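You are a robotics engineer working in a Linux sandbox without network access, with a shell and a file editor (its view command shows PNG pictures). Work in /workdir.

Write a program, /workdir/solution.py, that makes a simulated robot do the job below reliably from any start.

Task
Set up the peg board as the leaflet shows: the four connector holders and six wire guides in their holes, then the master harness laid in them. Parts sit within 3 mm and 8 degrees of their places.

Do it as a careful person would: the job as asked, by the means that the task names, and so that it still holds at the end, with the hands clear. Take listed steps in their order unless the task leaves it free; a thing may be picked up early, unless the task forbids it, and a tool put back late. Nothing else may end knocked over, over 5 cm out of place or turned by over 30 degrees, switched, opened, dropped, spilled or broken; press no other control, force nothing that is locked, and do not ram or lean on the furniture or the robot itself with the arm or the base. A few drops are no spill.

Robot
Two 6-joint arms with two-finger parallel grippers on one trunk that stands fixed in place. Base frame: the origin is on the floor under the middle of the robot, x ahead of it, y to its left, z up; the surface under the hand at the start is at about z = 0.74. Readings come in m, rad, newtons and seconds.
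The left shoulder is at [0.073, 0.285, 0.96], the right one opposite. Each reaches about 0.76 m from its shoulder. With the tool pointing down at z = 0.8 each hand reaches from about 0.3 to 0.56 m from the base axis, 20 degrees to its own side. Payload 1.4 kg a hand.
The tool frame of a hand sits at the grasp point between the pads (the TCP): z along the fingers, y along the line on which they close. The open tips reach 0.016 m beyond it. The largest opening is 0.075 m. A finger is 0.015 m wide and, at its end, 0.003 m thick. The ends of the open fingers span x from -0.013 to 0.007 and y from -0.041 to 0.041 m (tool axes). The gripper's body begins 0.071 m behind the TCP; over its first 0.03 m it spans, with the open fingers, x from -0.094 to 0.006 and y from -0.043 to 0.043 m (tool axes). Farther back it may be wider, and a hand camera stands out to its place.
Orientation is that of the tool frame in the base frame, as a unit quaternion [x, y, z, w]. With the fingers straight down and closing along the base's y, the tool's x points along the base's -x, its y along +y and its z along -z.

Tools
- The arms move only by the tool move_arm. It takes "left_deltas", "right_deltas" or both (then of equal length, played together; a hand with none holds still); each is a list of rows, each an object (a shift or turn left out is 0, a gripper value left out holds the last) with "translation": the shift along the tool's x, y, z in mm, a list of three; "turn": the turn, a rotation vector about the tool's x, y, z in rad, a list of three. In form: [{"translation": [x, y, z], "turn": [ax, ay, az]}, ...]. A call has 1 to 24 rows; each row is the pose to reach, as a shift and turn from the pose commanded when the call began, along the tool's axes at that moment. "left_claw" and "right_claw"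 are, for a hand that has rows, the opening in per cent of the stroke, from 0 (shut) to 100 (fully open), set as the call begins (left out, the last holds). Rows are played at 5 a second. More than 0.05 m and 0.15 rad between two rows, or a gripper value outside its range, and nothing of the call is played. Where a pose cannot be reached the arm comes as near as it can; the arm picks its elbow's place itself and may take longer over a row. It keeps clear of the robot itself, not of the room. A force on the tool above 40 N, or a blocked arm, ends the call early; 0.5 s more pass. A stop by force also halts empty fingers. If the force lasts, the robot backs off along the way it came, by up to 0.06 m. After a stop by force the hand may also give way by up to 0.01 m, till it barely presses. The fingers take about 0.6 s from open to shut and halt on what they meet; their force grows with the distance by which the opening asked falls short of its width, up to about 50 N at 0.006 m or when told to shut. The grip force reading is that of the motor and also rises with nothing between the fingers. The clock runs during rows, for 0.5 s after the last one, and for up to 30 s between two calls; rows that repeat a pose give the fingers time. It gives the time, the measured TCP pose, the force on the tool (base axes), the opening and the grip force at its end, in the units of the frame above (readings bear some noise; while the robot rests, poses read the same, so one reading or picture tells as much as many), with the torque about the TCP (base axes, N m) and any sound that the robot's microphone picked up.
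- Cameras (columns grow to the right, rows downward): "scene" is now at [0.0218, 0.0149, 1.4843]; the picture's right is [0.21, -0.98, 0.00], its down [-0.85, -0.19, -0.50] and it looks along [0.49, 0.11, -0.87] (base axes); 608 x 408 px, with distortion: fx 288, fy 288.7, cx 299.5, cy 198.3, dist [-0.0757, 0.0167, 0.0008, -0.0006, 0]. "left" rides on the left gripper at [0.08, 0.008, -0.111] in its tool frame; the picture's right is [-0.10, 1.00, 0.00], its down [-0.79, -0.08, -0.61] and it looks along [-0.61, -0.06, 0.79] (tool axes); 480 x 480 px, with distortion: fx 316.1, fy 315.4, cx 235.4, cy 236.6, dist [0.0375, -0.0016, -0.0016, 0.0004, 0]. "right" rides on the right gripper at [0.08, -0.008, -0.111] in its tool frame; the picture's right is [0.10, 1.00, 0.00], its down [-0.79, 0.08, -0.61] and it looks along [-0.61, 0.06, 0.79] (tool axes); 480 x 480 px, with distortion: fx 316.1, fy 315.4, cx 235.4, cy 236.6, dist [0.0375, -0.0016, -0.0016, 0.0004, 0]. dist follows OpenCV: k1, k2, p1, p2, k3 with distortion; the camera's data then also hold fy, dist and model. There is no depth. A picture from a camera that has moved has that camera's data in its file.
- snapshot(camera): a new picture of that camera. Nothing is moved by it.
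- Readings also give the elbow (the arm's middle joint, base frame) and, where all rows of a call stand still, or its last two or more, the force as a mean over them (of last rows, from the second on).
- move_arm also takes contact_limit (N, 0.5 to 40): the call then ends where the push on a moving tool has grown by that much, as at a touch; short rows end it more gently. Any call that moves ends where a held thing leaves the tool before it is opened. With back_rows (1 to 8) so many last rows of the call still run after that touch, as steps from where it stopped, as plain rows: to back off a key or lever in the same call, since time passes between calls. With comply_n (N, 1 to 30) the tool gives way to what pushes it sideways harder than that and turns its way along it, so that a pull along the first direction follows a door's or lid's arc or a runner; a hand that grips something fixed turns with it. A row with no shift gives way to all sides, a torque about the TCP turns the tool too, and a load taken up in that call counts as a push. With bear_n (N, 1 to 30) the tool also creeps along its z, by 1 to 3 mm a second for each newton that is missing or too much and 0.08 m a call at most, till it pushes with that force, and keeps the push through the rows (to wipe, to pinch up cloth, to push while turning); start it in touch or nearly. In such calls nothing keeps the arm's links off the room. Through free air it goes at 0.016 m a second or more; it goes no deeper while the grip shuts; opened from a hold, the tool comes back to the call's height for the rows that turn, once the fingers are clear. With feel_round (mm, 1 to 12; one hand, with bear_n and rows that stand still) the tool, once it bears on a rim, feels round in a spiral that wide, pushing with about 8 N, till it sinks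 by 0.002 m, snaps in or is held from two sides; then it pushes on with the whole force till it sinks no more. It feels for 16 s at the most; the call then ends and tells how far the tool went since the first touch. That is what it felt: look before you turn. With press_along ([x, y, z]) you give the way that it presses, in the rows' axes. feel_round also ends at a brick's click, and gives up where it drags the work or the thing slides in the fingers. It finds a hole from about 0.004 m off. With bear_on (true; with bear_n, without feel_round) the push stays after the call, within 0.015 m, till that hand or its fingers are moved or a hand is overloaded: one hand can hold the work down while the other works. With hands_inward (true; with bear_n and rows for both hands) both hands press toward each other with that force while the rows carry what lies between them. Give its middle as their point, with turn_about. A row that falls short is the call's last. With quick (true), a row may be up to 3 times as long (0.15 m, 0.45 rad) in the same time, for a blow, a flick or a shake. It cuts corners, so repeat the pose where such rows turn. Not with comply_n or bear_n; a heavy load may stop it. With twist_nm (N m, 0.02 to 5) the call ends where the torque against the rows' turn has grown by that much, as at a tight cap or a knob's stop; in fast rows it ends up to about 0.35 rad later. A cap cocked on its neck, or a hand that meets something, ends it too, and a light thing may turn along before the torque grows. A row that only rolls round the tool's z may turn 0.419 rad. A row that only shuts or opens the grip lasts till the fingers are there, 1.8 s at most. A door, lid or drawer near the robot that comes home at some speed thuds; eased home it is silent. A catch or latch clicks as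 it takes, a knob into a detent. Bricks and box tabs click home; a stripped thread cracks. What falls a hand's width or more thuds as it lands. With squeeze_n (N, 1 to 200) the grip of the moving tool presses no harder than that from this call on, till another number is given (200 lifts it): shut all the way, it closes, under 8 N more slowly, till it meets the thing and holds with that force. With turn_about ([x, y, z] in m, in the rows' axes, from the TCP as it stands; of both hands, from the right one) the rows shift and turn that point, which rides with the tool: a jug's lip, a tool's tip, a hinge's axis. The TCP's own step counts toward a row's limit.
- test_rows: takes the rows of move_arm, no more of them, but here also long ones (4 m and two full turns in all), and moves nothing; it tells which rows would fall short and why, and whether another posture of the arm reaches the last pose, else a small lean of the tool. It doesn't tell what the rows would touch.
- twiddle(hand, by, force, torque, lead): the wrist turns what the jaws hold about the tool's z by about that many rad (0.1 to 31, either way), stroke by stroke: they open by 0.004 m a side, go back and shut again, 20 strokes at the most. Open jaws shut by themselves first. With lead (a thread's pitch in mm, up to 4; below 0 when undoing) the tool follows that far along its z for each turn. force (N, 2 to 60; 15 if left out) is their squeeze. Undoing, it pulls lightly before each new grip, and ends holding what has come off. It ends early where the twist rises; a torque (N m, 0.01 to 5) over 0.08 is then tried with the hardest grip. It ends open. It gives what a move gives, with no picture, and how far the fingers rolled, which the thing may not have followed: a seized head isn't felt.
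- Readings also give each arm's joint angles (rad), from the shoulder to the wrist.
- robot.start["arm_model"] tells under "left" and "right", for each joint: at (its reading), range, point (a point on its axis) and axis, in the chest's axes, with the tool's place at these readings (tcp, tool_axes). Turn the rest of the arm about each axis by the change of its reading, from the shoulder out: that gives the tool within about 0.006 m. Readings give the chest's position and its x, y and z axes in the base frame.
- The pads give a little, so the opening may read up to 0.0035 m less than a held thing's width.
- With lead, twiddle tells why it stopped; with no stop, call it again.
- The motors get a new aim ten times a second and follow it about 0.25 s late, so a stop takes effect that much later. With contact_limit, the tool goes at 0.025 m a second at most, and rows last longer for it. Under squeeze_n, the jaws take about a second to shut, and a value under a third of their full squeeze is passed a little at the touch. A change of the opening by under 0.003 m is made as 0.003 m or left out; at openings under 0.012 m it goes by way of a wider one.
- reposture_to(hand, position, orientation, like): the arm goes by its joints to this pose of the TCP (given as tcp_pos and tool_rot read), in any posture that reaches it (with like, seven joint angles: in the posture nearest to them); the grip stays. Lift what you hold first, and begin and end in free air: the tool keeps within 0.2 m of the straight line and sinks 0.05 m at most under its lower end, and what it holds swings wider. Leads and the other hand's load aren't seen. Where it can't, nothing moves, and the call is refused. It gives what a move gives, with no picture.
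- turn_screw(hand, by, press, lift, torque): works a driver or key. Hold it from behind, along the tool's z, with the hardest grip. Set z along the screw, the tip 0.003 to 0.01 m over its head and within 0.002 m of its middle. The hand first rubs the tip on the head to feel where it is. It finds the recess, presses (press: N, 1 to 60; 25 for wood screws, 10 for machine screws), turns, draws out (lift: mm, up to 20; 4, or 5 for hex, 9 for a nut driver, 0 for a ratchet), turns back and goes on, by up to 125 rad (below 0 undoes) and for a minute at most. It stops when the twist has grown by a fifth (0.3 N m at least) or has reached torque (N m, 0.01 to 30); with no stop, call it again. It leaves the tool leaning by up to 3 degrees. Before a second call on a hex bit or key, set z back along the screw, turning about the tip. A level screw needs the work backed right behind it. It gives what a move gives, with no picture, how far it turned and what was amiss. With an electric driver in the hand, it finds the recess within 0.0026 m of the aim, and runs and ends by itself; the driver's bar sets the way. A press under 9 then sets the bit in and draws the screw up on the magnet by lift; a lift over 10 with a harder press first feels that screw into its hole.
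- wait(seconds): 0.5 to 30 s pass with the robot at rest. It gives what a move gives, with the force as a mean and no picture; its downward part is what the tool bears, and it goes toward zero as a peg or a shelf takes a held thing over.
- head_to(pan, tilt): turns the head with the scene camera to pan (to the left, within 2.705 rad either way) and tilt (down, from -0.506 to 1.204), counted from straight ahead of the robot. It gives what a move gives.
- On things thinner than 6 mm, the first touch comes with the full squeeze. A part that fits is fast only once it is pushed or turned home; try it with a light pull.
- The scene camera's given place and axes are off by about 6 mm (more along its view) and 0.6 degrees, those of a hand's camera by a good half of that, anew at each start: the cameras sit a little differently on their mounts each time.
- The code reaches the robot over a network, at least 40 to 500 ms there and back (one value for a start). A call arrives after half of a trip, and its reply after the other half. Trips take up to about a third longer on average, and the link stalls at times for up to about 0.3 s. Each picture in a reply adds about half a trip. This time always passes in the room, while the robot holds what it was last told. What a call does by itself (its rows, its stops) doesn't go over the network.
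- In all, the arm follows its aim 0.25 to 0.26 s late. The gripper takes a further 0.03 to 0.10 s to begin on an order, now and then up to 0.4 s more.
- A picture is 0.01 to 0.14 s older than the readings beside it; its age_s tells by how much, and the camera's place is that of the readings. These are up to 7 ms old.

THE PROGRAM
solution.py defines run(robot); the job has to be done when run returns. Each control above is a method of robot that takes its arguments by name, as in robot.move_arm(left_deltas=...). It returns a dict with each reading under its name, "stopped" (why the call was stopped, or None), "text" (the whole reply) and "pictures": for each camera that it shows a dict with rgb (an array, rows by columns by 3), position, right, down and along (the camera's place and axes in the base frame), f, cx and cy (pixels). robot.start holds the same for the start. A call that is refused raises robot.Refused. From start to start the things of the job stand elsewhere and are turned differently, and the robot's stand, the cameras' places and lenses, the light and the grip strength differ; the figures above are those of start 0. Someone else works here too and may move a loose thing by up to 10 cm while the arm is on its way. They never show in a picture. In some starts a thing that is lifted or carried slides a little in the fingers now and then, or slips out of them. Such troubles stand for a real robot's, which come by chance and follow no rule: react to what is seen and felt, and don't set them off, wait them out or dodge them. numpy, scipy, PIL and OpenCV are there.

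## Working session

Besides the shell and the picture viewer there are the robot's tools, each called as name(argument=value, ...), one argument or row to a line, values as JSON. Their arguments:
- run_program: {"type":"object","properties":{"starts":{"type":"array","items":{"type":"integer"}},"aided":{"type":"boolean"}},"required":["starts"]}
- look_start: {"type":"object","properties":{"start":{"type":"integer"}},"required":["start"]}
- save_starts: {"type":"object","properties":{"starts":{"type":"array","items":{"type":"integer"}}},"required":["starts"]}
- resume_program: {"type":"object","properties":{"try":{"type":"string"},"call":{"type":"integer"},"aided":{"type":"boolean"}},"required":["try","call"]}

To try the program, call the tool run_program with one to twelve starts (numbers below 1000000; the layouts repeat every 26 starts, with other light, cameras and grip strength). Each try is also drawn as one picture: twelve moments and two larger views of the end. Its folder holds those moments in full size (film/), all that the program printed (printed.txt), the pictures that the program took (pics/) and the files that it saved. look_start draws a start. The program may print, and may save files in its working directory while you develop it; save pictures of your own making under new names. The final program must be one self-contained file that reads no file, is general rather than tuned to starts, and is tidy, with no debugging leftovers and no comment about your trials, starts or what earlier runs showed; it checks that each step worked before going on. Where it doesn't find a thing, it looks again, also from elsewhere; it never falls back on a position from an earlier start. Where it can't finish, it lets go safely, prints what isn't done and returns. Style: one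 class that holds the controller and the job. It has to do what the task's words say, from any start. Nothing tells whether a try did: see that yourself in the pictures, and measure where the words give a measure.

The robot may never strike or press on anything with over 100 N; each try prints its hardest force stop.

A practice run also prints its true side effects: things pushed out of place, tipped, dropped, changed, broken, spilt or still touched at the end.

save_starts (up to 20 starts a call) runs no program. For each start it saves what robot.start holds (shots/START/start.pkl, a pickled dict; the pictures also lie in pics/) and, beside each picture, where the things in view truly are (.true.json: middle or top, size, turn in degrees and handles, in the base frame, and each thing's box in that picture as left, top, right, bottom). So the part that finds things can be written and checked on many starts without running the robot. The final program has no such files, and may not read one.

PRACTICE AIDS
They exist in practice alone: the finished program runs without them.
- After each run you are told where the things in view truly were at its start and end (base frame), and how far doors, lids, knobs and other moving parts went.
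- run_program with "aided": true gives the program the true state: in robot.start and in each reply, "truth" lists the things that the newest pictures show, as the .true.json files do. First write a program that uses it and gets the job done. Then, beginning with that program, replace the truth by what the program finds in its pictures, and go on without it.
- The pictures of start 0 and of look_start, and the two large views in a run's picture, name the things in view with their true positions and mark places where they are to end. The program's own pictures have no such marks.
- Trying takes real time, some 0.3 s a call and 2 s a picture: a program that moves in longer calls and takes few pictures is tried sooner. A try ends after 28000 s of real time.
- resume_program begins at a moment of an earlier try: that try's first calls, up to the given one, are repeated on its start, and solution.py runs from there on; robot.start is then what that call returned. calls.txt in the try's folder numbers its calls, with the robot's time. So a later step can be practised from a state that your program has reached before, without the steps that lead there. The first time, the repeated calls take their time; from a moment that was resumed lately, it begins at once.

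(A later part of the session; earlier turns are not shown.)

run_program(
  starts=[67,68,127,76,58,64,46,47,48,51,54,55],
)

```text
start 67: the program ran to its end; ended at 1107 s after 628 calls; force stops 0; side effects: none; picture: runs/025_start67/film.png
truly, at the start (base frame, m): wire guide middle [0.598, -0.439, 0.768], turned 164.0 degrees; wire guide middle [0.241, -0.26, 0.754], turned 14.0 degrees; wire guide middle [0.57, -0.085, 0.768], turned 152.0 degrees; wire guide middle [0.338, -0.534, 0.768], turned -34.0 degrees; wire guide middle [0.229, -0.495, 0.768], turned -8.0 degrees; wire guide middle [0.286, -0.492, 0.768], turned 87.0 degrees; connector holder middle [0.577, -0.493, 0.761], turned -156.0 degrees; connector holder middle [0.563, -0.167, 0.758], turned -150.0 degrees; connector holder middle [0.543, -0.263, 0.761], turned -121.0 degrees; connector holder middle [0.346, -0.277, 0.758], turned -91.0 degrees; master harness middle [0.464, 0.325, 0.748], turned -169.0 degrees; wire spool middle [0.27, -0.785, 0.77], turned 0.0 degrees; parts bin middle [0.29, 0.675, 0.777], turned -178.0 degrees; peg stand middle [0.385, -0.38, 0.75], turned -90.0 degrees
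truly, at the end (base frame, m): wire guide middle [0.38, 0.025, 0.775], turned -90.0 degrees; wire guide middle [0.33, -0.125, 0.775], turned 0.0 degrees; wire guide middle [0.43, -0.025, 0.775], turned 179.0 degrees; wire guide middle [0.38, -0.175, 0.775], turned 90.0 degrees; wire guide middle [0.28, -0.175, 0.775], turned 90.0 degrees; wire guide middle [0.38, -0.075, 0.775], turned -90.0 degrees; connector holder middle [0.38, 0.077, 0.768], turned -90.0 degrees; connector holder middle [0.482, -0.025, 0.768], turned -180.0 degrees; connector holder middle [0.38, -0.227, 0.768], turned 90.0 degrees; connector holder middle [0.28, -0.227, 0.768], turned 90.0 degrees; master harness middle [0.381, -0.076, 0.783], turned -90.0 degrees; parts bin middle [0.29, 0.675, 0.777], turned -178.0 degrees; wire spool middle [0.27, -0.785, 0.77], turned 0.0 degrees; peg stand middle [0.385, -0.38, 0.75], turned -90.0 degrees
Setback: the master harness is not where it was
Setback: the master harness is not where it was
Setback: the master harness is not where it was
Setback: the master harness is not where it was
Setback: the master harness is not where it was
The peg board is set up and the harness is laid in.

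start 68: the program ran to its end; ended at 1183 s after 653 calls; force stops 0; side effects: none; picture: runs/025_start68/film.png
truly, at the start (base frame, m): wire guide middle [0.399, -0.231, 0.755], turned 88.0 degrees; wire guide middle [0.473, -0.459, 0.768], turned 49.0 degrees; wire guide middle [0.262, -0.214, 0.768], turned -56.0 degrees; wire guide middle [0.596, -0.236, 0.754], turned 7.0 degrees; wire guide middle [0.464, -0.235, 0.768], turned -94.0 degrees; wire guide middle [0.505, -0.226, 0.768], turned 168.0 degrees; connector holder middle [0.372, -0.522, 0.761], turned -61.0 degrees; connector holder middle [0.418, -0.455, 0.757], turned -156.0 degrees; connector holder middle [0.597, -0.426, 0.761], turned -66.0 degrees; connector holder middle [0.609, -0.036, 0.757], turned 87.0 degrees; master harness middle [0.436, 0.376, 0.748], turned 134.0 degrees; peg stand middle [0.435, -0.33, 0.75], turned -90.0 degrees
truly, at the end (base frame, m): wire guide middle [0.43, 0.075, 0.775], turned -90.0 degrees; wire guide middle [0.38, -0.075, 0.775], turned 0.0 degrees; wire guide middle [0.43, -0.025, 0.775], turned 90.0 degrees; wire guide middle [0.48, 0.025, 0.775], turned -180.0 degrees; wire guide middle [0.33, -0.125, 0.775], turned 90.0 degrees; wire guide middle [0.43, -0.125, 0.775], turned -90.0 degrees; connector holder middle [0.43, 0.127, 0.768], turned -90.0 degrees; connector holder middle [0.532, 0.025, 0.768], turned 180.0 degrees; connector holder middle [0.43, -0.177, 0.768], turned 90.0 degrees; connector holder middle [0.33, -0.177, 0.768], turned 90.0 degrees; master harness middle [0.432, -0.026, 0.783], turned -90.0 degrees; wire spool middle [0.32, -0.735, 0.77], turned 0.0 degrees; peg stand middle [0.435, -0.33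, 0.75], turned -90.0 degrees
Setback: the green holder is not where it was
The peg board is set up and the harness is laid in.

start 127: the program ran to its end; ended at 1212 s after 659 calls; force stops 0; side effects: none; picture: runs/025_start127/film.png
truly, at the start (base frame, m): wire guide middle [0.252, -0.331, 0.748], turned 3.0 degrees; wire guide middle [0.353, -0.326, 0.768], turned -54.0 degrees; wire guide middle [0.55, -0.306, 0.768], turned 27.0 degrees; wire guide middle [0.221, -0.427, 0.768], turned -164.0 degrees; wire guide middle [0.29, -0.559, 0.768], turned 49.0 degrees; wire guide middle [0.232, -0.189, 0.768], turned -58.0 degrees; connector holder middle [0.508, -0.335, 0.757], turned -158.0 degrees; connector holder middle [0.609, -0.423, 0.761], turned 17.0 degrees; connector holder middle [0.483, -0.578, 0.761], turned 13.0 degrees; connector holder middle [0.214, -0.283, 0.761], turned -117.0 degrees; master harness middle [0.415, 0.275, 0.748], turned -102.0 degrees; peg stand middle [0.385, -0.43, 0.75], turned -90.0 degrees
truly, at the end (base frame, m): wire guide middle [0.33, -0.175, 0.775], turned 0.0 degrees; wire guide middle [0.38, -0.025, 0.775], turned 90.0 degrees; wire guide middle [0.43, -0.075, 0.775], turned 0.0 degrees; wire guide middle [0.38, -0.125, 0.775], turned -90.0 degrees; wire guide middle [0.28, -0.225, 0.775], turned 90.0 degrees; wire guide middle [0.38, -0.225, 0.775], turned 90.0 degrees; connector holder middle [0.38, 0.027, 0.768], turned -90.0 degrees; connector holder middle [0.482, -0.075, 0.768], turned -180.0 degrees; connector holder middle [0.38, -0.277, 0.768], turned 90.0 degrees; connector holder middle [0.28, -0.277, 0.768], turned 90.0 degrees; master harness middle [0.381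, -0.126, 0.783], turned -90.0 degrees; parts bin middle [0.29, 0.625, 0.777], turned -178.0 degrees; peg stand middle [0.385, -0.43, 0.75], turned -90.0 degrees; wire spool middle [0.27, -0.835, 0.77], turned 0.0 degrees
The peg board is set up and the harness is laid in.

start 76: the program ran to its end; ended at 1082 s after 619 calls; force stops 0; side effects: none; picture: runs/025_start76/film.png
truly, at the start (base frame, m): wire guide middle [0.401, -0.608, 0.768], turned -162.0 degrees; wire guide middle [0.417, -0.326, 0.756], turned -90.0 degrees; wire guide middle [0.571, -0.212, 0.768], turned -14.0 degrees; wire guide middle [0.22, -0.375, 0.768], turned -71.0 degrees; wire guide middle [0.609, -0.451, 0.768], turned 168.0 degrees; wire guide middle [0.558, -0.264, 0.768], turned -168.0 degrees; connector holder middle [0.213, -0.22, 0.761], turned -109.0 degrees; connector holder middle [0.293, -0.328, 0.757], turned -8.0 degrees; connector holder middle [0.47, -0.602, 0.761], turned 4.0 degrees; connector holder middle [0.33, -0.536, 0.757], turned -31.0 degrees; master harness middle [0.456, 0.276, 0.748], turned 165.0 degrees; peg stand middle [0.385, -0.43, 0.75], turned -90.0 degrees
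truly, at the end (base frame, m): wire guide middle [0.38, -0.025, 0.775], turned -90.0 degrees; wire guide middle [0.33, -0.175, 0.775], turned 0.0 degrees; wire guide middle [0.38, -0.125, 0.775], turned 90.0 degrees; wire guide middle [0.43, -0.075, 0.775], turned -1.0 degrees; wire guide middle [0.38, -0.225, 0.775], turned -90.0 degrees; wire guide middle [0.28, -0.225, 0.775], turned -90.0 degrees; connector holder middle [0.38, 0.027, 0.768], turned -90.0 degrees; connector holder middle [0.482, -0.075, 0.768], turned 180.0 degrees; connector holder middle [0.38, -0.277, 0.768], turned 90.0 degrees; connector holder middle [0.28, -0.277, 0.768], turned 90.0 degrees; master harness middle [0.381, -0.124, 0.783], turned -90.0 degrees; parts bin middle [0.29, 0.625, 0.777], turned -178.0 degrees; peg stand middle [0.385, -0.43, 0.75], turned -90.0 degrees; wire spool middle [0.27, -0.835, 0.77], turned 0.0 degrees
Setback: the right arm cannot reach there
The peg board is set up and the harness is laid in.

start 58: the program ran to its end; ended at 1221 s after 631 calls; force stops 0; side effects: none; picture: runs/025_start58/film.png
truly, at the start (base frame, m): wire guide middle [0.33, -0.396, 0.768], turned 67.0 degrees; wire guide middle [0.388, -0.395, 0.768], turned 35.0 degrees; wire guide middle [0.56, -0.423, 0.768], turned -105.0 degrees; wire guide middle [0.655, -0.046, 0.768], turned 174.0 degrees; wire guide middle [0.619, -0.123, 0.748], turned 123.0 degrees; wire guide middle [0.634, 0.101, 0.768], turned 25.0 degrees; connector holder middle [0.36, -0.178, 0.757], turned 2.0 degrees; connector holder middle [0.713, -0.328, 0.761], turned 27.0 degrees; connector holder middle [0.64, -0.428, 0.761], turned -90.0 degrees; connector holder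 middle [0.623, -0.177, 0.761], turned 38.0 degrees; master harness middle [0.461, 0.468, 0.748], turned -63.0 degrees; peg stand middle [0.435, -0.28, 0.75], turned -90.0 degrees; parts bin middle [0.34, 0.775, 0.777], turned -178.0 degrees
truly, at the end (base frame, m): wire guide middle [0.43, -0.075, 0.775], turned -90.0 degrees; wire guide middle [0.33, -0.075, 0.775], turned 90.0 degrees; wire guide middle [0.43, 0.025, 0.775], turned -90.0 degrees; wire guide middle [0.43, 0.125, 0.775], turned -90.0 degrees; wire guide middle [0.38, -0.025, 0.775], turned -1.0 degrees; wire guide middle [0.48, 0.075, 0.775], turned 0.0 degrees; connector holder middle [0.43, 0.177, 0.768], turned -90.0 degrees; connector holder middle [0.532, 0.075, 0.768], turned -180.0 degrees; connector holder middle [0.43, -0.127, 0.768], turned 90.0 degrees; connector holder middle [0.33, -0.127, 0.768], turned 90.0 degrees; master harness middle [0.432, 0.025, 0.783], turned -90.0 degrees; wire spool middle [0.32, -0.685, 0.77], turned 0.0 degrees
The peg board is set up and the harness is laid in.

start 64: the program ran to its end; ended at 1060 s after 664 calls; force stops 0; side effects: none; picture: runs/025_start64/film.png
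truly, at the start (base frame, m): wire guide middle [0.322, -0.258, 0.768], turned -101.0 degrees; wire guide middle [0.686, -0.183, 0.768], turned 108.0 degrees; wire guide middle [0.356, -0.444, 0.768], turned -174.0 degrees; wire guide middle [0.521, -0.232, 0.755], turned -95.0 degrees; wire guide middle [0.308, -0.372, 0.768], turned 86.0 degrees; wire guide middle [0.673, -0.036, 0.754], turned -92.0 degrees; connector holder middle [0.313, -0.191, 0.757], turned 75.0 degrees; connector holder middle [0.417, -0.47, 0.761], turned -146.0 degrees; connector holder middle [0.439, -0.229, 0.757], turned -178.0 degrees; master harness middle [0.532, 0.36, 0.748], turned 165.0 degrees; peg stand middle [0.485, -0.33, 0.75], turned -90.0 degrees
truly, at the end (base frame, m): wire guide middle [0.48, -0.125, 0.775], turned 90.0 degrees; wire guide middle [0.48, -0.025, 0.775], turned 89.0 degrees; wire guide middle [0.43, -0.075, 0.775], turned 180.0 degrees; wire guide middle [0.48, 0.075, 0.775], turned -89.0 degrees; wire guide middle [0.38, -0.125, 0.775], turned 90.0 degrees; wire guide middle [0.53, 0.025, 0.775], turned -180.0 degrees; connector holder middle [0.48, 0.127, 0.768], turned -90.0 degrees; connector holder middle [0.582, 0.025, 0.768], turned -180.0 degrees; connector holder middle [0.48, -0.177, 0.768], turned 90.0 degrees; connector holder middle [0.38, -0.177, 0.768], turned 90.0 degrees; master harness middle [0.482, -0.026, 0.783], turned -90.0 degrees; parts bin middle [0.39, 0.725, 0.777], turned -178.0 degrees; wire spool middle [0.37, -0.735, 0.77], turned 0.0 degrees
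The peg board is set up and the harness is laid in.

start 46: the program ran to its end; ended at 1227 s after 737 calls; force stops 0; side effects: none; picture: runs/025_start46/film.png
truly, at the start (base frame, m): wire guide middle [0.471, -0.458, 0.754], turned 162.0 degrees; wire guide middle [0.423, -0.445, 0.768], turned -82.0 degrees; wire guide middle [0.57, -0.096, 0.748], turned -5.0 degrees; wire guide middle [0.557, -0.182, 0.754], turned -94.0 degrees; wire guide middle [0.35, -0.499, 0.768], turned -124.0 degrees; wire guide middle [0.615, -0.289, 0.768], turned 70.0 degrees; connector holder middle [0.255, -0.474, 0.761], turned 43.0 degrees; connector holder middle [0.582, -0.217, 0.761], turned -46.0 degrees; connector holder middle [0.21, -0.21, 0.761], turned -101.0 degrees; connector holder middle [0.585, -0.478, 0.761], turned 131.0 degrees; master harness middle [0.384, 0.317, 0.748], turned 163.0 degrees; peg stand middle [0.385, -0.33, 0.75], turned -90.0 degrees; parts bin middle [0.29, 0.725, 0.777], turned -178.0 degrees
truly, at the end (base frame, m): wire guide middle [0.43, 0.025, 0.775], turned 0.0 degrees; wire guide middle [0.38, -0.025, 0.775], turned 90.0 degrees; wire guide middle [0.38, 0.075, 0.775], turned -90.0 degrees; wire guide middle [0.33, -0.075, 0.775], turned -180.0 degrees; wire guide middle [0.38, -0.125, 0.775], turned -90.0 degrees; wire guide middle [0.28, -0.125, 0.775], turned -90.0 degrees; connector holder middle [0.38, 0.127, 0.768], turned -90.0 degrees; connector holder middle [0.482, 0.025, 0.768], turned -180.0 degrees; connector holder middle [0.38, -0.177, 0.768], turned 90.0 degrees; connector holder middle [0.28, -0.177, 0.768], turned 90.0 degrees; master harness middle [0.381, -0.026, 0.783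], turned -90.0 degrees; parts bin middle [0.29, 0.725, 0.777], turned -178.0 degrees; wire spool middle [0.27, -0.735, 0.77], turned 0.0 degrees; peg stand middle [0.385, -0.33, 0.75], turned -90.0 degrees
Setback: the left arm was stopped on its way
Setback: the orange guide is not where it was
The peg board is set up and the harness is laid in.

start 47: the program ran to its end; ended at 1371 s after 741 calls; force stops 0; side effects: none; picture: runs/025_start47/film.png
truly, at the start (base frame, m): wire guide middle [0.58, -0.275, 0.768], turned 140.0 degrees; wire guide middle [0.481, -0.536, 0.768], turned -23.0 degrees; wire guide middle [0.281, -0.211, 0.768], turned 44.0 degrees; wire guide middle [0.272, -0.268, 0.768], turned -6.0 degrees; wire guide middle [0.265, -0.383, 0.768], turned -7.0 degrees; connector holder middle [0.666, -0.483, 0.761], turned -23.0 degrees; connector holder middle [0.399, -0.286, 0.757], turned -86.0 degrees; connector holder middle [0.323, -0.284, 0.757], turned 2.0 degrees; connector holder middle [0.351, -0.5, 0.761], turned -76.0 degrees; master harness middle [0.412, 0.323, 0.748], turned -82.0 degrees; peg stand middle [0.435, -0.38, 0.75], turned -90.0 degrees
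truly, at the end (base frame, m): wire guide middle [0.43, 0.025, 0.775], turned -90.0 degrees; wire guide middle [0.48, -0.025, 0.775], turned -180.0 degrees; wire guide middle [0.38, -0.125, 0.775], turned 0.0 degrees; wire guide middle [0.33, -0.175, 0.775], turned 90.0 degrees; wire guide middle [0.43, -0.175, 0.775], turned -90.0 degrees; wire guide middle [0.43, -0.075, 0.775], turned 90.0 degrees; connector holder middle [0.43, 0.077, 0.768], turned -90.0 degrees; connector holder middle [0.532, -0.025, 0.768], turned -180.0 degrees; connector holder middle [0.43, -0.227, 0.768], turned 90.0 degrees; connector holder middle [0.33, -0.227, 0.768], turned 90.0 degrees; master harness middle [0.43, -0.075, 0.783], turned -90.0 degrees; parts bin middle [0.34, 0.675, 0.777], turned -178.0 degrees; wire spool middle [0.32, -0.785, 0.77], turned 0.0 degrees; peg stand middle [0.435, -0.38, 0.75], turned -90.0 degrees
Setback: the left arm was stopped
The peg board is set up and the harness is laid in.

start 48: the program ran to its end; ended at 837 s after 526 calls; force stops 0; side effects: none; picture: runs/025_start48/film.png
truly, at the start (base frame, m): wire guide middle [0.266, -0.202, 0.768], turned 152.0 degrees; wire guide middle [0.456, -0.37, 0.768], turned 124.0 degrees; wire guide middle [0.702, -0.521, 0.768], turned 160.0 degrees; wire guide middle [0.421, -0.588, 0.768], turned -99.0 degrees; wire guide middle [0.51, -0.594, 0.768], turned -37.0 degrees; wire guide middle [0.65, -0.575, 0.768], turned -131.0 degrees; connector holder middle [0.381, -0.637, 0.761], turned -103.0 degrees; connector holder middle [0.629, -0.302, 0.761], turned -51.0 degrees; connector holder middle [0.374, -0.379, 0.757], turned 90.0 degrees; connector holder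 middle [0.542, -0.386, 0.757], turned -168.0 degrees; master harness middle [0.486, 0.218, 0.748], turned 18.0 degrees; peg stand middle [0.435, -0.48, 0.75], turned -90.0 degrees
truly, at the end (base frame, m): wire guide middle [0.43, -0.175, 0.775], turned 90.0 degrees; wire guide middle [0.43, -0.275, 0.775], turned 90.0 degrees; wire guide middle [0.48, -0.125, 0.775], turned 180.0 degrees; wire guide middle [0.43, -0.075, 0.775], turned 90.0 degrees; wire guide middle [0.33, -0.275, 0.775], turned 90.0 degrees; wire guide middle [0.38, -0.225, 0.775], turned 0.0 degrees; connector holder middle [0.43, -0.023, 0.768], turned -90.0 degrees; connector holder middle [0.532, -0.125, 0.768], turned 180.0 degrees; connector holder middle [0.43, -0.327, 0.768], turned 90.0 degrees; connector holder middle [0.33, -0.327, 0.768], turned 90.0 degrees; master harness middle [0.431, -0.175, 0.783], turned -90.0 degrees; parts bin middle [0.34, 0.575, 0.777], turned -178.0 degrees; peg stand middle [0.435, -0.48, 0.75], turned -90.0 degrees
The peg board is set up and the harness is laid in.

start 51: the program ran to its end; ended at 1007 s after 602 calls; force stops 0; side effects: none; picture: runs/025_start51/film.png
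truly, at the start (base frame, m): wire guide middle [0.464, -0.567, 0.768], turned -133.0 degrees; wire guide middle [0.296, -0.511, 0.768], turned -23.0 degrees; wire guide middle [0.596, -0.267, 0.768], turned -113.0 degrees; wire guide middle [0.247, -0.224, 0.754], turned 95.0 degrees; wire guide middle [0.545, -0.272, 0.768], turned 15.0 degrees; wire guide middle [0.598, -0.044, 0.768], turned -61.0 degrees; connector holder middle [0.406, -0.281, 0.757], turned -180.0 degrees; connector holder middle [0.547, -0.49, 0.761], turned 120.0 degrees; connector holder middle [0.745, -0.414, 0.761], turned -105.0 degrees; connector holder middle [0.646, -0.362, 0.761], turned -55.0 degrees; master harness middle [0.436, 0.234, 0.748], turned -2.0 degrees; peg stand middle [0.435, -0.38, 0.75], turned -90.0 degrees
truly, at the end (base frame, m): wire guide middle [0.43, -0.175, 0.775], turned -90.0 degrees; wire guide middle [0.43, -0.075, 0.775], turned 90.0 degrees; wire guide middle [0.43, 0.025, 0.775], turned -90.0 degrees; wire guide middle [0.38, -0.125, 0.775], turned 0.0 degrees; wire guide middle [0.33, -0.175, 0.775], turned 90.0 degrees; wire guide middle [0.48, -0.025, 0.775], turned 0.0 degrees; connector holder middle [0.43, 0.077, 0.768], turned -89.0 degrees; connector holder middle [0.532, -0.025, 0.768], turned 180.0 degrees; connector holder middle [0.43, -0.227, 0.768], turned 90.0 degrees; connector holder middle [0.33, -0.227, 0.768], turned 90.0 degrees; master harness middle [0.431, -0.076, 0.783], turned -90.0 degrees; parts bin middle [0.34, 0.675, 0.777], turned -178.0 degrees; wire spool middle [0.32, -0.785, 0.77], turned 0.0 degrees; peg stand middle [0.435, -0.38, 0.75], turned -90.0 degrees
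Setback: the red holder is not where it was
The peg board is set up and the harness is laid in.

start 54: the program ran to its end; ended at 1043 s after 627 calls; force stops 0; side effects: none; picture: runs/025_start54/film.png
truly, at the start (base frame, m): wire guide middle [0.611, -0.243, 0.768], turned -105.0 degrees; wire guide middle [0.455, -0.28, 0.768], turned -125.0 degrees; wire guide middle [0.635, -0.153, 0.768], turned 99.0 degrees; wire guide middle [0.459, -0.543, 0.768], turned -85.0 degrees; wire guide middle [0.427, -0.563, 0.754], turned -159.0 degrees; connector holder middle [0.396, -0.489, 0.758], turned -92.0 degrees; connector holder middle [0.612, -0.073, 0.761], turned -135.0 degrees; connector holder middle [0.612, -0.386, 0.761], turned -26.0 degrees; connector holder middle [0.253, -0.251, 0.758], turned -172.0 degrees; master harness middle [0.439, 0.288, 0.748], turned 97.0 degrees; peg stand middle [0.435, -0.38, 0.75], turned -90.0 degrees; parts bin middle [0.34, 0.675, 0.777], turned -178.0 degrees
truly, at the end (base frame, m): wire guide middle [0.33, -0.175, 0.775], turned 90.0 degrees; wire guide middle [0.43, -0.075, 0.775], turned -90.0 degrees; wire guide middle [0.48, -0.025, 0.775], turned 180.0 degrees; wire guide middle [0.43, -0.175, 0.775], turned -90.0 degrees; wire guide middle [0.38, -0.125, 0.775], turned 0.0 degrees; wire guide middle [0.43, 0.025, 0.775], turned 90.0 degrees; connector holder middle [0.43, 0.077, 0.768], turned -90.0 degrees; connector holder middle [0.532, -0.025, 0.768], turned 180.0 degrees; connector holder middle [0.43, -0.227, 0.768], turned 90.0 degrees; connector holder middle [0.33, -0.227, 0.768], turned 90.0 degrees; master harness middle [0.432, -0.074, 0.783], turned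 -90.0 degrees; parts bin middle [0.34, 0.675, 0.777], turned -178.0 degrees; wire spool middle [0.32, -0.785, 0.77], turned 0.0 degrees; peg stand middle [0.435, -0.38, 0.75], turned -90.0 degrees
Setback: the red holder is not where it was
The peg board is set up and the harness is laid in.

start 55: the program ran to its end; ended at 1152 s after 606 calls; force stops 0; side effects: none; picture: runs/025_start55/film.png
truly, at the start (base frame, m): wire guide middle [0.602, -0.292, 0.768], turned 117.0 degrees; wire guide middle [0.258, -0.431, 0.768], turned -10.0 degrees; wire guide middle [0.316, -0.594, 0.768], turned -12.0 degrees; wire guide middle [0.276, -0.367, 0.768], turned 93.0 degrees; wire guide middle [0.514, -0.598, 0.768], turned 37.0 degrees; wire guide middle [0.278, -0.284, 0.768], turned 7.0 degrees; connector holder middle [0.532, -0.376, 0.758], turned -93.0 degrees; connector holder middle [0.608, -0.207, 0.761], turned 165.0 degrees; connector holder middle [0.703, -0.47, 0.761], turned 54.0 degrees; connector holder middle [0.26, -0.208, 0.758], turned 164.0 degrees; master harness middle [0.488, 0.219, 0.748], turned 105.0 degrees; peg stand middle [0.435, -0.48, 0.75], turned -90.0 degrees
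truly, at the end (base frame, m): wire guide middle [0.38, -0.225, 0.775], turned 0.0 degrees; wire guide middle [0.43, -0.075, 0.775], turned 90.0 degrees; wire guide middle [0.33, -0.275, 0.775], turned -90.0 degrees; wire guide middle [0.43, -0.175, 0.775], turned -90.0 degrees; wire guide middle [0.48, -0.125, 0.775], turned 0.0 degrees; wire guide middle [0.43, -0.275, 0.775], turned 90.0 degrees; connector holder middle [0.43, -0.023, 0.768], turned -90.0 degrees; connector holder middle [0.532, -0.125, 0.768], turned -180.0 degrees; connector holder middle [0.43, -0.327, 0.768], turned 90.0 degrees; connector holder middle [0.33, -0.327, 0.768], turned 90.0 degrees; master harness middle [0.43, -0.175, 0.783], turned -90.0 degrees; parts bin middle [0.34, 0.575, 0.777], turned -178.0 degrees; peg stand middle [0.435, -0.48, 0.75], turned -90.0 degrees
The peg board is set up and the harness is laid in.
```

```bash
cd /workdir/runs; cmp /workdir/solution.py /workdir/dev/final_v2.py && echo same; ls 025_start67 | head -20; ls 025_start67/pics | wc -l; cat 025_start67/printed.txt; grep -n -i -E "stop|reach|slip|thud|left the" 025_start46/calls.txt | head; head -5 025_start46/calls.txt | cut -c1-300
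```

```text
same
calls.txt
film
film.png
pics
printed.txt
solution.py
350
Setback: the master harness is not where it was
Setback: the master harness is not where it was
Setback: the master harness is not where it was
Setback: the master harness is not where it was
Setback: the master harness is not where it was
The peg board is set up and the harness is laid in.
1 0.8 s reposture_to
2 4.1 s move_arm
3 4.9 s reposture_to
4 8.3 s move_arm
5 9.5 s head_to
```

View /workdir/runs/025_start67/film.png

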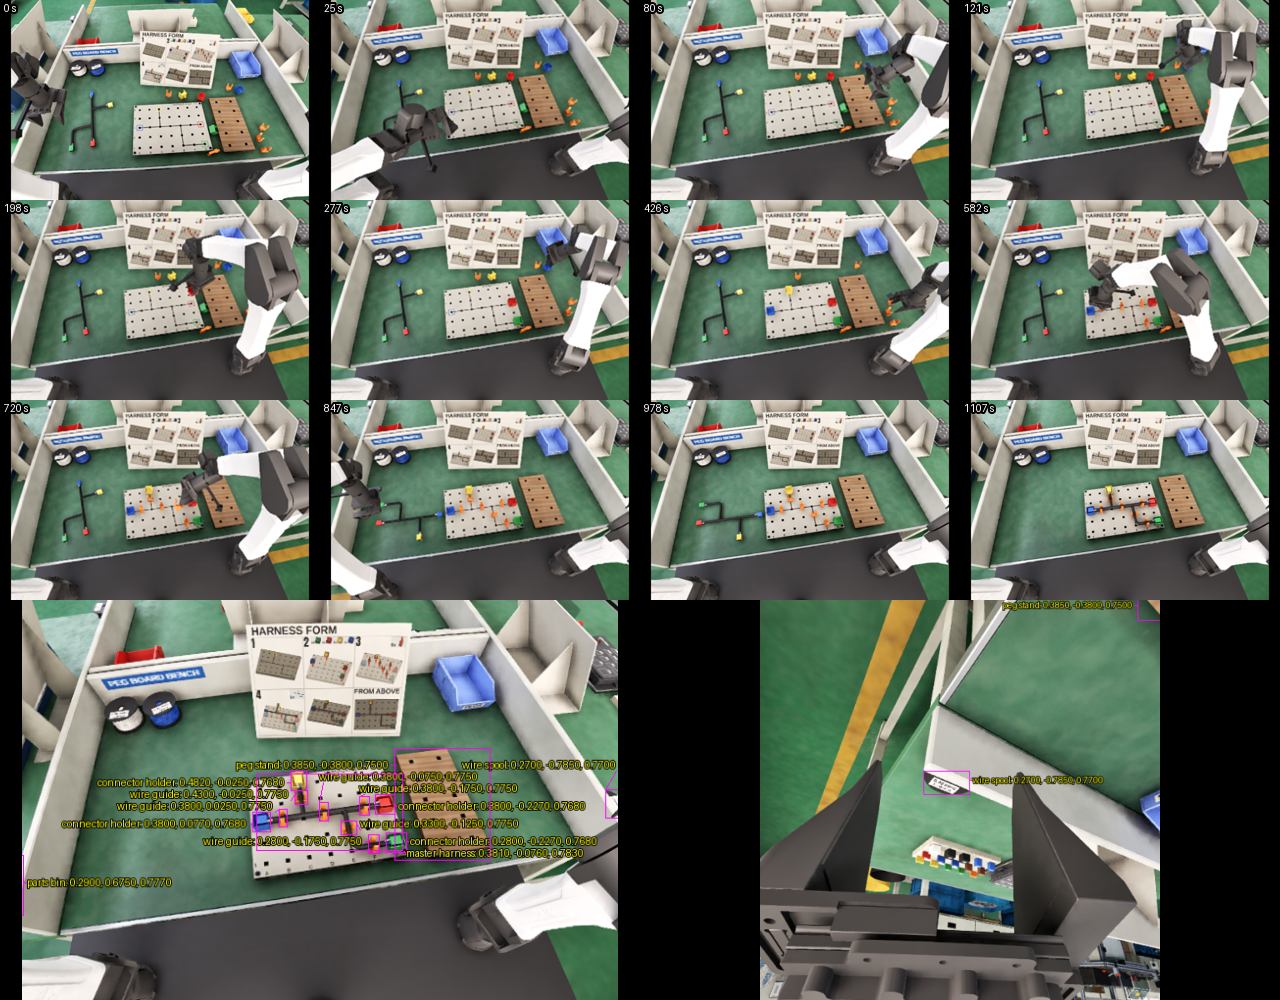

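```bash
cd /workdir/runs/025_start67; awk '$2>780 && $2<1020' calls.txt | awk '{printf "%s:%s:%s ", $1,$2,substr($4,1,4)}' | fold -w 220; echo; ls pics | grep png | tail -n 60 | tr '\n' ' '; echo; cat pics/$(ls pics | grep json | tail -n 1) | head -c 600
```

```text
466:781.7:move 467:786.4:move 468:788.3:move 469:788.4:snap 470:792.2:move 471:792.4:snap 472:796.0:move 473:796.2:snap 474:799.0:move 475:799.2:snap 476:803.0:move 477:803.2:snap 478:807.4:move 479:808.3:repo 480:808.4:
snap 481:810.5:move 482:812.4:move 483:812.6:snap 484:814.2:move 485:816.5:move 486:818.2:move 487:821.4:move 488:821.6:snap 489:826.8:move 490:827.7:repo 491:827.9:snap 492:830.6:move 493:830.8:snap 494:832.9:move 495:8
34.3:move 496:836.6:move 497:837.7:move 498:839.4:move 499:842.6:move 500:844.5:move 501:846.8:move 502:847.0:snap 503:849.8:move 504:850.0:snap 505:854.8:move 506:857.4:move 507:857.6:snap 508:860.4:move 509:860.6:snap 
510:863.9:move 511:864.8:repo 512:864.9:snap 513:868.6:move 514:869.7:head 515:870.9:wait 516:871.1:snap 517:875.8:move 518:875.9:snap 519:880.3:move 520:880.5:snap 521:883.9:move 522:884.1:snap 523:888.9:move 524:891.5:
move 525:891.7:snap 526:897.2:move 527:900.8:move 528:901.7:repo 529:901.8:snap 530:905.5:move 531:906.6:head 532:907.8:wait 533:908.0:snap 534:912.7:move 535:912.9:snap 536:916.1:move 537:916.3:snap 538:919.7:move 539:9
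19.9:snap 540:924.7:move 541:929.0:move 542:929.2:snap 543:934.7:move 544:938.0:move 545:938.8:repo 546:939.0:snap 547:942.7:move 548:943.9:head 549:945.0:wait 550:945.2:snap 551:950.9:move 552:953.0:move 553:953.1:snap 
554:955.9:move 555:956.1:snap 556:960.9:move 557:963.7:move 558:963.9:snap 559:966.9:move 560:967.1:snap 561:970.5:move 562:971.6:repo 563:971.8:snap 564:975.8:move 565:977.0:head 566:978.1:wait 567:978.3:snap 568:984.0:
move 569:986.1:move 570:986.3:snap 571:991.1:move 572:992.1:move 573:992.3:snap 574:995.5:move 575:995.7:snap 576:1000.6:move 577:1003.3:move 578:1003.4:snap 579:1009.1:move 580:1012.3:move 581:1013.2:repo 582:1013.4:sna
p 583:1017.2:move 584:1018.4:head 585:1019.5:wait 586:1019.7:snap 
485_right.png 500_right.png 502_right.png 504_right.png 506_right.png 509_right.png 511_right.png 514_right.png 519_left.png 521_left.png 523_left.png 525_left.png 528_left.png 531_left.png 534_left.png 539_left.png 542_left.png 544_left.png 554_left.png 556_left.png 559_left.png 561_left.png 564_left.png 568_scene.png 570_left.png 572_left.png 574_left.png 577_left.png 581_left.png 585_scene.png 587_left.png 589_left.png 591_left.png 594_left.png 598_left.png 602_scene.png 605_left.png 607_left.png 610_left.png 612_left.png 615_left.png 619_scene.png 622_left.png 625_left.png 627_left.png 630_left.png 634_left.png 638_scene.png 640_left.png 642_left.png 644_left.png 647_left.png 651_left.png 654_left.png 659_left.png 663_left.png 666_left.png 675_left.png 677_left.png 679_left.png 
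{"position": [0.2189, -0.0383, 0.9183], "right": [-0.0382, 0.9987, -0.0337], "down": [0.2976, 0.0436, 0.9537], "along": [0.9539, 0.0264, -0.2989], "f": 316.1, "cx": 235.4, "cy": 236.6, "fy": 315.4, "dist": [0.0375, -0.0016, -0.0016, 0.0004, 0], "model": "radial", "age_s": 0.103}
```

```bash
cd /workdir/dev; cat spy.py; cat sm.sh; cat t67.py
```

```text
import pickle, time, os, traceback, builtins
np.set_printoptions(precision=4, suppress=True, linewidth=200)
class Tape:
    def __init__(s,robot):
        s.r=robot; s.start=robot.start; s.Refused=robot.Refused; s.f=open('tape.pkl','wb'); pickle.dump(dict(robot.start),s.f); s.n=0; os.makedirs('v',exist_ok=True)
    def __getattr__(s,name):
        def f(**kw):
            try: r=getattr(s.r,name)(**kw)
            except s.Refused as e:
                pickle.dump((name,kw,str(e)),s.f); s.f.flush(); raise
            d=dict(r); d['pictures']={}
            for c,p in (r.get('pictures') or {}).items():
                s.n+=1; cv2.imwrite('v/%04d.png'%s.n,np.ascontiguousarray(p['rgb'][:,:,::-1])); d['pictures'][c]=dict(p,rgb=s.n)
            pickle.dump((name,kw,d),s.f); s.f.flush(); return r
        return f
def mm(x): return np.round(np.asarray(x)*1000,1).tolist()
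class Spy(PegBoardJob):
    def __init__(s, robot, log='log.txt'):
        super().__init__(robot); s.f=open(log,'w'); s.nv=0; s.nc=0; s.truth=[]; s.moves=[]; s.last=None
    def log(s,*a): builtins.print('[%d %.0f]'%(s.nc,s.state['clock']),*a,file=s.f,flush=True)
    def W(s):
        bc=s.board[:3,3]; return s.board@frame(-np.array([round((bc[0]+0.02)/0.05)*0.05-0.02,round((bc[1]-0.025)/0.05)*0.05+0.025,0.761]))
    def name(s,t): return t['colour']+str(next(i for i,x in enumerate(s.things) if x is t))
    def at(s,T):
        L=invert(s.board)@T; return '(%.0f,%.0f,%.0f t%.0f y%.0f)'%(*L[:3,3]*1000,np.degrees(tilt(L)),np.degrees(np.arctan2(L[1,0],L[0,0])))
    def true(s,t,pose):
        c=[x for x in s.truth if t['kind'] in x['name']]
        if pose is None or not c: return ''
        T=invert(s.W())@pose; m=middle(t['kind'],T); x=min(c,key=lambda x:np.linalg.norm(x['centre']-m))
        return 'TRUE err %s tilt %.0f/%d yaw %.0f/%.0f'%(mm(m-x['centre']),np.degrees(tilt(T)),x['tilt'],np.degrees(np.arctan2(T[1,0],T[0,0])),x['yaw'])
    def call(s,control,**kw):
        s.nc+=1
        r=super().call(control,**kw)
        if r.get('truth'): s.truth=r['truth']
        if r.get('stopped') or 'reach' in r['text']: s.log('STOP',control,r.get('stopped'),[l for l in r['text'].split('\n') if 'reach' in l])
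        return r
    def look(s,camera):
        v=super().look(camera); s.nv+=1; v['id']=s.nv; s.last=v
        d={k:x for k,x in v.items() if k not in('rgb','maps')}; d.update(truth=s.truth,board=s.board,call=s.nc,white=np.median(s.whites[camera] or [np.full(3,200.)],0),stand=s.stand,leaflet=s.leaflet)
        d['errors']=dict(s.errors); d['things']=[dict(p) for p in s.things]; d['held']=s.held and (next(i for i,x in enumerate(s.things) if x is s.held['thing']),s.held['in hand']); d['model tool']=s.tool(camera) if camera in HANDS else None
        pickle.dump(d,open(getattr(s.robot,'__dict__').get('dir','')+'v/%04d.pkl'%s.nv,'wb')); return v
    def survey(s,spots,*a):
        n=s.nv; r=super().survey(spots,*a); s.log('survey',len(spots),'spots, views',n+1,'-',s.nv,'cpu %.0f'%time.process_time()); return r
    def use(s,h):
        new=h not in s.calibrated; super().use(h)
        if new: s.log('calibrated',h,len(s.fixes[h]),'tips',h in s.fingertips)
    def identify(s,p,spot,views):
        r=super().identify(p,spot,views); s.log(' identify',s.name(p),mm(spot-s.board[:3,3])[:2],'share %.2f lead %.2f'%r[1:],r[0] is not None and s.at(r[0]),s.true(p,r[0])); return r
    def note(s,t,pose):
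        super().note(t,pose)
        if t['moves'] or pose is None or t is s.harness: s.log(' note',s.name(t),pose is not None and s.at(pose),'seat',t['seat'],s.true(t,pose))
    def take_stock(s): s.log('STOCK'); super().take_stock(); s.log('stock done; missing',[s.name(t) for t in s.things if t['pose'] is None],s.stand is not None,s.leaflet is not None)
    def inspect(s): s.log('INSPECT'); super().inspect()
    def refit(s,t,start,views,*a,**k):
        r=super().refit(t,start,views,*a,**k); s.fit=r; s.fits=getattr(s,'fits',[])+[round(float(r[1]),2)]; return r
    def confirm(s,h,t,d):
        p0=t['pose']; s.fits=[]
        try: return super().confirm(h,t,d)
        finally: e=step_between(p0,s.fit[0]); s.log('  confirm v%d'%s.nv,int(s.last['fixed']),s.fits,'moved',mm(s.fit[0][:3,3]-p0[:3,3]),'%.1f deg'%np.degrees(np.linalg.norm(e[:3])),s.true(t,s.fit[0]))
    def check_hold(s,h):
        g0=s.held['in hand']; t=s.held['thing']; s.fits=[]; g=super().check_hold(h); e=step_between(np.eye(4),s.held['in hand']@invert(g0))
        s.log('  hold v%d'%s.nv,int(s.last['fixed']),'w%.1f'%(1000*s.width(h)),s.fits[0],len(s.fits)>1 and max(s.fits[1:]),'chg',mm(e[3:]),np.round(np.degrees(e[:3]),1).tolist(),s.true(t,s.tool(h)@g)); return g
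    def take(s,t,h,g,target):
        G=GRASPS[t['kind']]; s.log('TAKE',s.name(t),s.at(t['pose']),h,'g%d w%.0f'%(g,G['width'][g]*1000),'lean %.0f>%.0f'%tuple(180-np.degrees(tilt(T@G['pose'][g])) for T in(t['pose'],target)),'to',s.at(target),'cpu %.0f'%time.process_time())
        c=s.pick_costs(h,t,{n:x[[g]] for n,x in G.items()})[0,:,0]
        if c.argmin() or s.skew_count>1: s.log('  SKEW',SKEWS[c.argmin()],'cost %.1f'%c.min(),s.least_room)
        super().take(t,h,g,target)
    def glide(s,h,*goals,**k):
        e=super().glide(h,*goals,**k); s.trace=getattr(s,'trace',[])+[mm(goals[-1][:3,:3]@e[3:])]; return e
    def set_opening(s,h,o):
        super().set_opening(h,o)
        if o==0: s.log('  grip w%.1f'%(1000*s.width(h)),'glides',s.trace[-4:])
    def land(s,h,tip,mouth):
        n=s.nc; super().land(h,tip,mouth); s.log('  land',s.nc-n-1,'steps',mm(carry(s.tool(h),tip)[0]-mouth)); s.trace=[]
    def relax(s,h): s.log('  pushed',s.trace[-4:],s.state[h+'_contact_force']); super().relax(h)
    def insert(s,h,t): s.log(' insert',s.at(t)); super().insert(h,t)
    def lay(s,h,t): s.log(' lay',s.at(t)); super().lay(h,t)
    def advance(s):
        try: super().advance()
        except Exception as e: s.log('TROUBLE',repr(e) if type(e) is RuntimeError else traceback.format_exc()); raise
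def run(robot):
    s=Spy(Tape(robot))
    try: s.run()
    except Exception: s.log('CRASH',traceback.format_exc())
    s.log('END cpu %.0f'%time.process_time(),[t['seat'] for t in s.things])
#!/bin/bash
# summary of a run
for d in /workdir/runs/$1*; do echo "== $(basename $d): takes $(grep -c TAKE $d/log.txt) lands $(grep -c ' land ' $d/log.txt) inserts $(grep -c ' insert ' $d/log.txt) $(tail -1 $d/log.txt | cut -c1-90)"; grep -E "TROUBLE|STOP|CRASH" $d/log.txt | cut -c1-150 | uniq -c -f2 | head -8; done
from ds import *
import re
from multiprocessing import Pool
def cs(run):
    out=[]; k=9
    for l in open(f'/workdir/runs/{run}/log.txt'):
        m=re.search(r'TAKE [a-z]+(\d+)',l)
        if m: i=int(m.group(1)); k=0
        m=re.search(r'confirm v(\d+)',l)
        if m and k<2 and i<10: out.append((run,int(m.group(1)),i,k)); k+=1
    return out
def load2(run,n):
    v=view(run,n); j=job(v)
    for a,b in zip(j.things,v['things']): a.update(b)
    v['maps']=colour_maps(v['rgb'],v['white'],paint(np.zeros(v['rgb'].shape[:2],np.uint8),v,[carry(v['board'],0.97*FURNITURE[1][1::2])])>0)
    return j,v
def one(c):
    run,n,i,k=c; j,v=load2(run,n); t=j.things[i]; pose=t['pose']; kind=t['kind']
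    lean=0.002 if tilt(pose)<0.02 else 0.03; axes=frame(middle(kind,pose)); d=0.003 if k==0 else 0.002
    W=Wof(v['board']); tc=min((carry(W,[x['centre']])[0] for x in v['truth'] if kind in x['name']),key=lambda p:np.linalg.norm(p-axes[:3,3]),default=np.zeros(3))
    res=[]
    for sp,re_ in (((d,d,0.001),(7,5,3,2,2)),((0.004,0.004,0.004),(14,10,7,5,3,2,2)),((0.02,0.02,0.02),(14,10,7,5,3,2,2,2))):
        p,s=j.refit(t,pose,[v],axes,(lean,lean,0.04,*sp),re_); res.append((middle(kind,p)-tc,s))
    return c,v['fixed'],t['colour'],unit(tc-v['pose'][:3,3]),res,tc
if __name__=='__main__':
    runs=sorted(os.path.basename(r) for p in ('019','021','024') for r in glob.glob(f'/workdir/runs/{p}_*'))
    with Pool(2) as P: R=P.map(one,[c for r in runs for c in cs(r)],8)
    pickle.dump(R,open('/tmp/R67.pkl','wb'))
    R=[r for r in R if np.linalg.norm(r[4][0][0])<0.02]
    for fx in (True,False):
        for k in (0,1):
            S=[r for r in R if r[1]==fx and r[0][3]==k]
            for m in range(3):
                d=np.array([r[4][m][0]@r[3] for r in S])*1000; z=np.array([r[4][m][0][2] for r in S])*1000; s=np.array([r[4][m][1] for r in S])
                print(fx,k,m,len(S),'depth mean %.2f sd %.2f p95 %.1f max %.1f | z sd %.2f max %.1f | share mean %.3f min %.2f'%(d.mean(),d.std(),np.percentile(abs(d),95),abs(d).max(),z.std(),abs(z).max(),s.mean(),s.min()))
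    for r in sorted(R,key=lambda r:-np.linalg.norm(r[4][0][0]-r[4][2][0]))[:24]:
        print(r[0],int(r[1]),r[2],r[5].round(2)[:2],*['%s %.2f'%((1000*e).round(1),s) for e,s in r[4]])
```

```bash
cd /workdir/runs/025_start67/pics; python3 - <<'E'
import cv2, numpy as np
names=['564_left','570_left','572_left','574_left','577_left','581_left','598_left','615_left','634_left','651_left','654_left','568_scene']
ims=[cv2.resize(cv2.imread(n+'.png'),(400,400)) for n in names]
for i,n in zip(ims,names): cv2.putText(i,n,(5,20),0,0.6,(0,255,255),2)
cv2.imwrite('/tmp/m.png',np.vstack([np.hstack(ims[k:k+4]) for k in (0,4,8)]))
E
```

```text
(no output)
```

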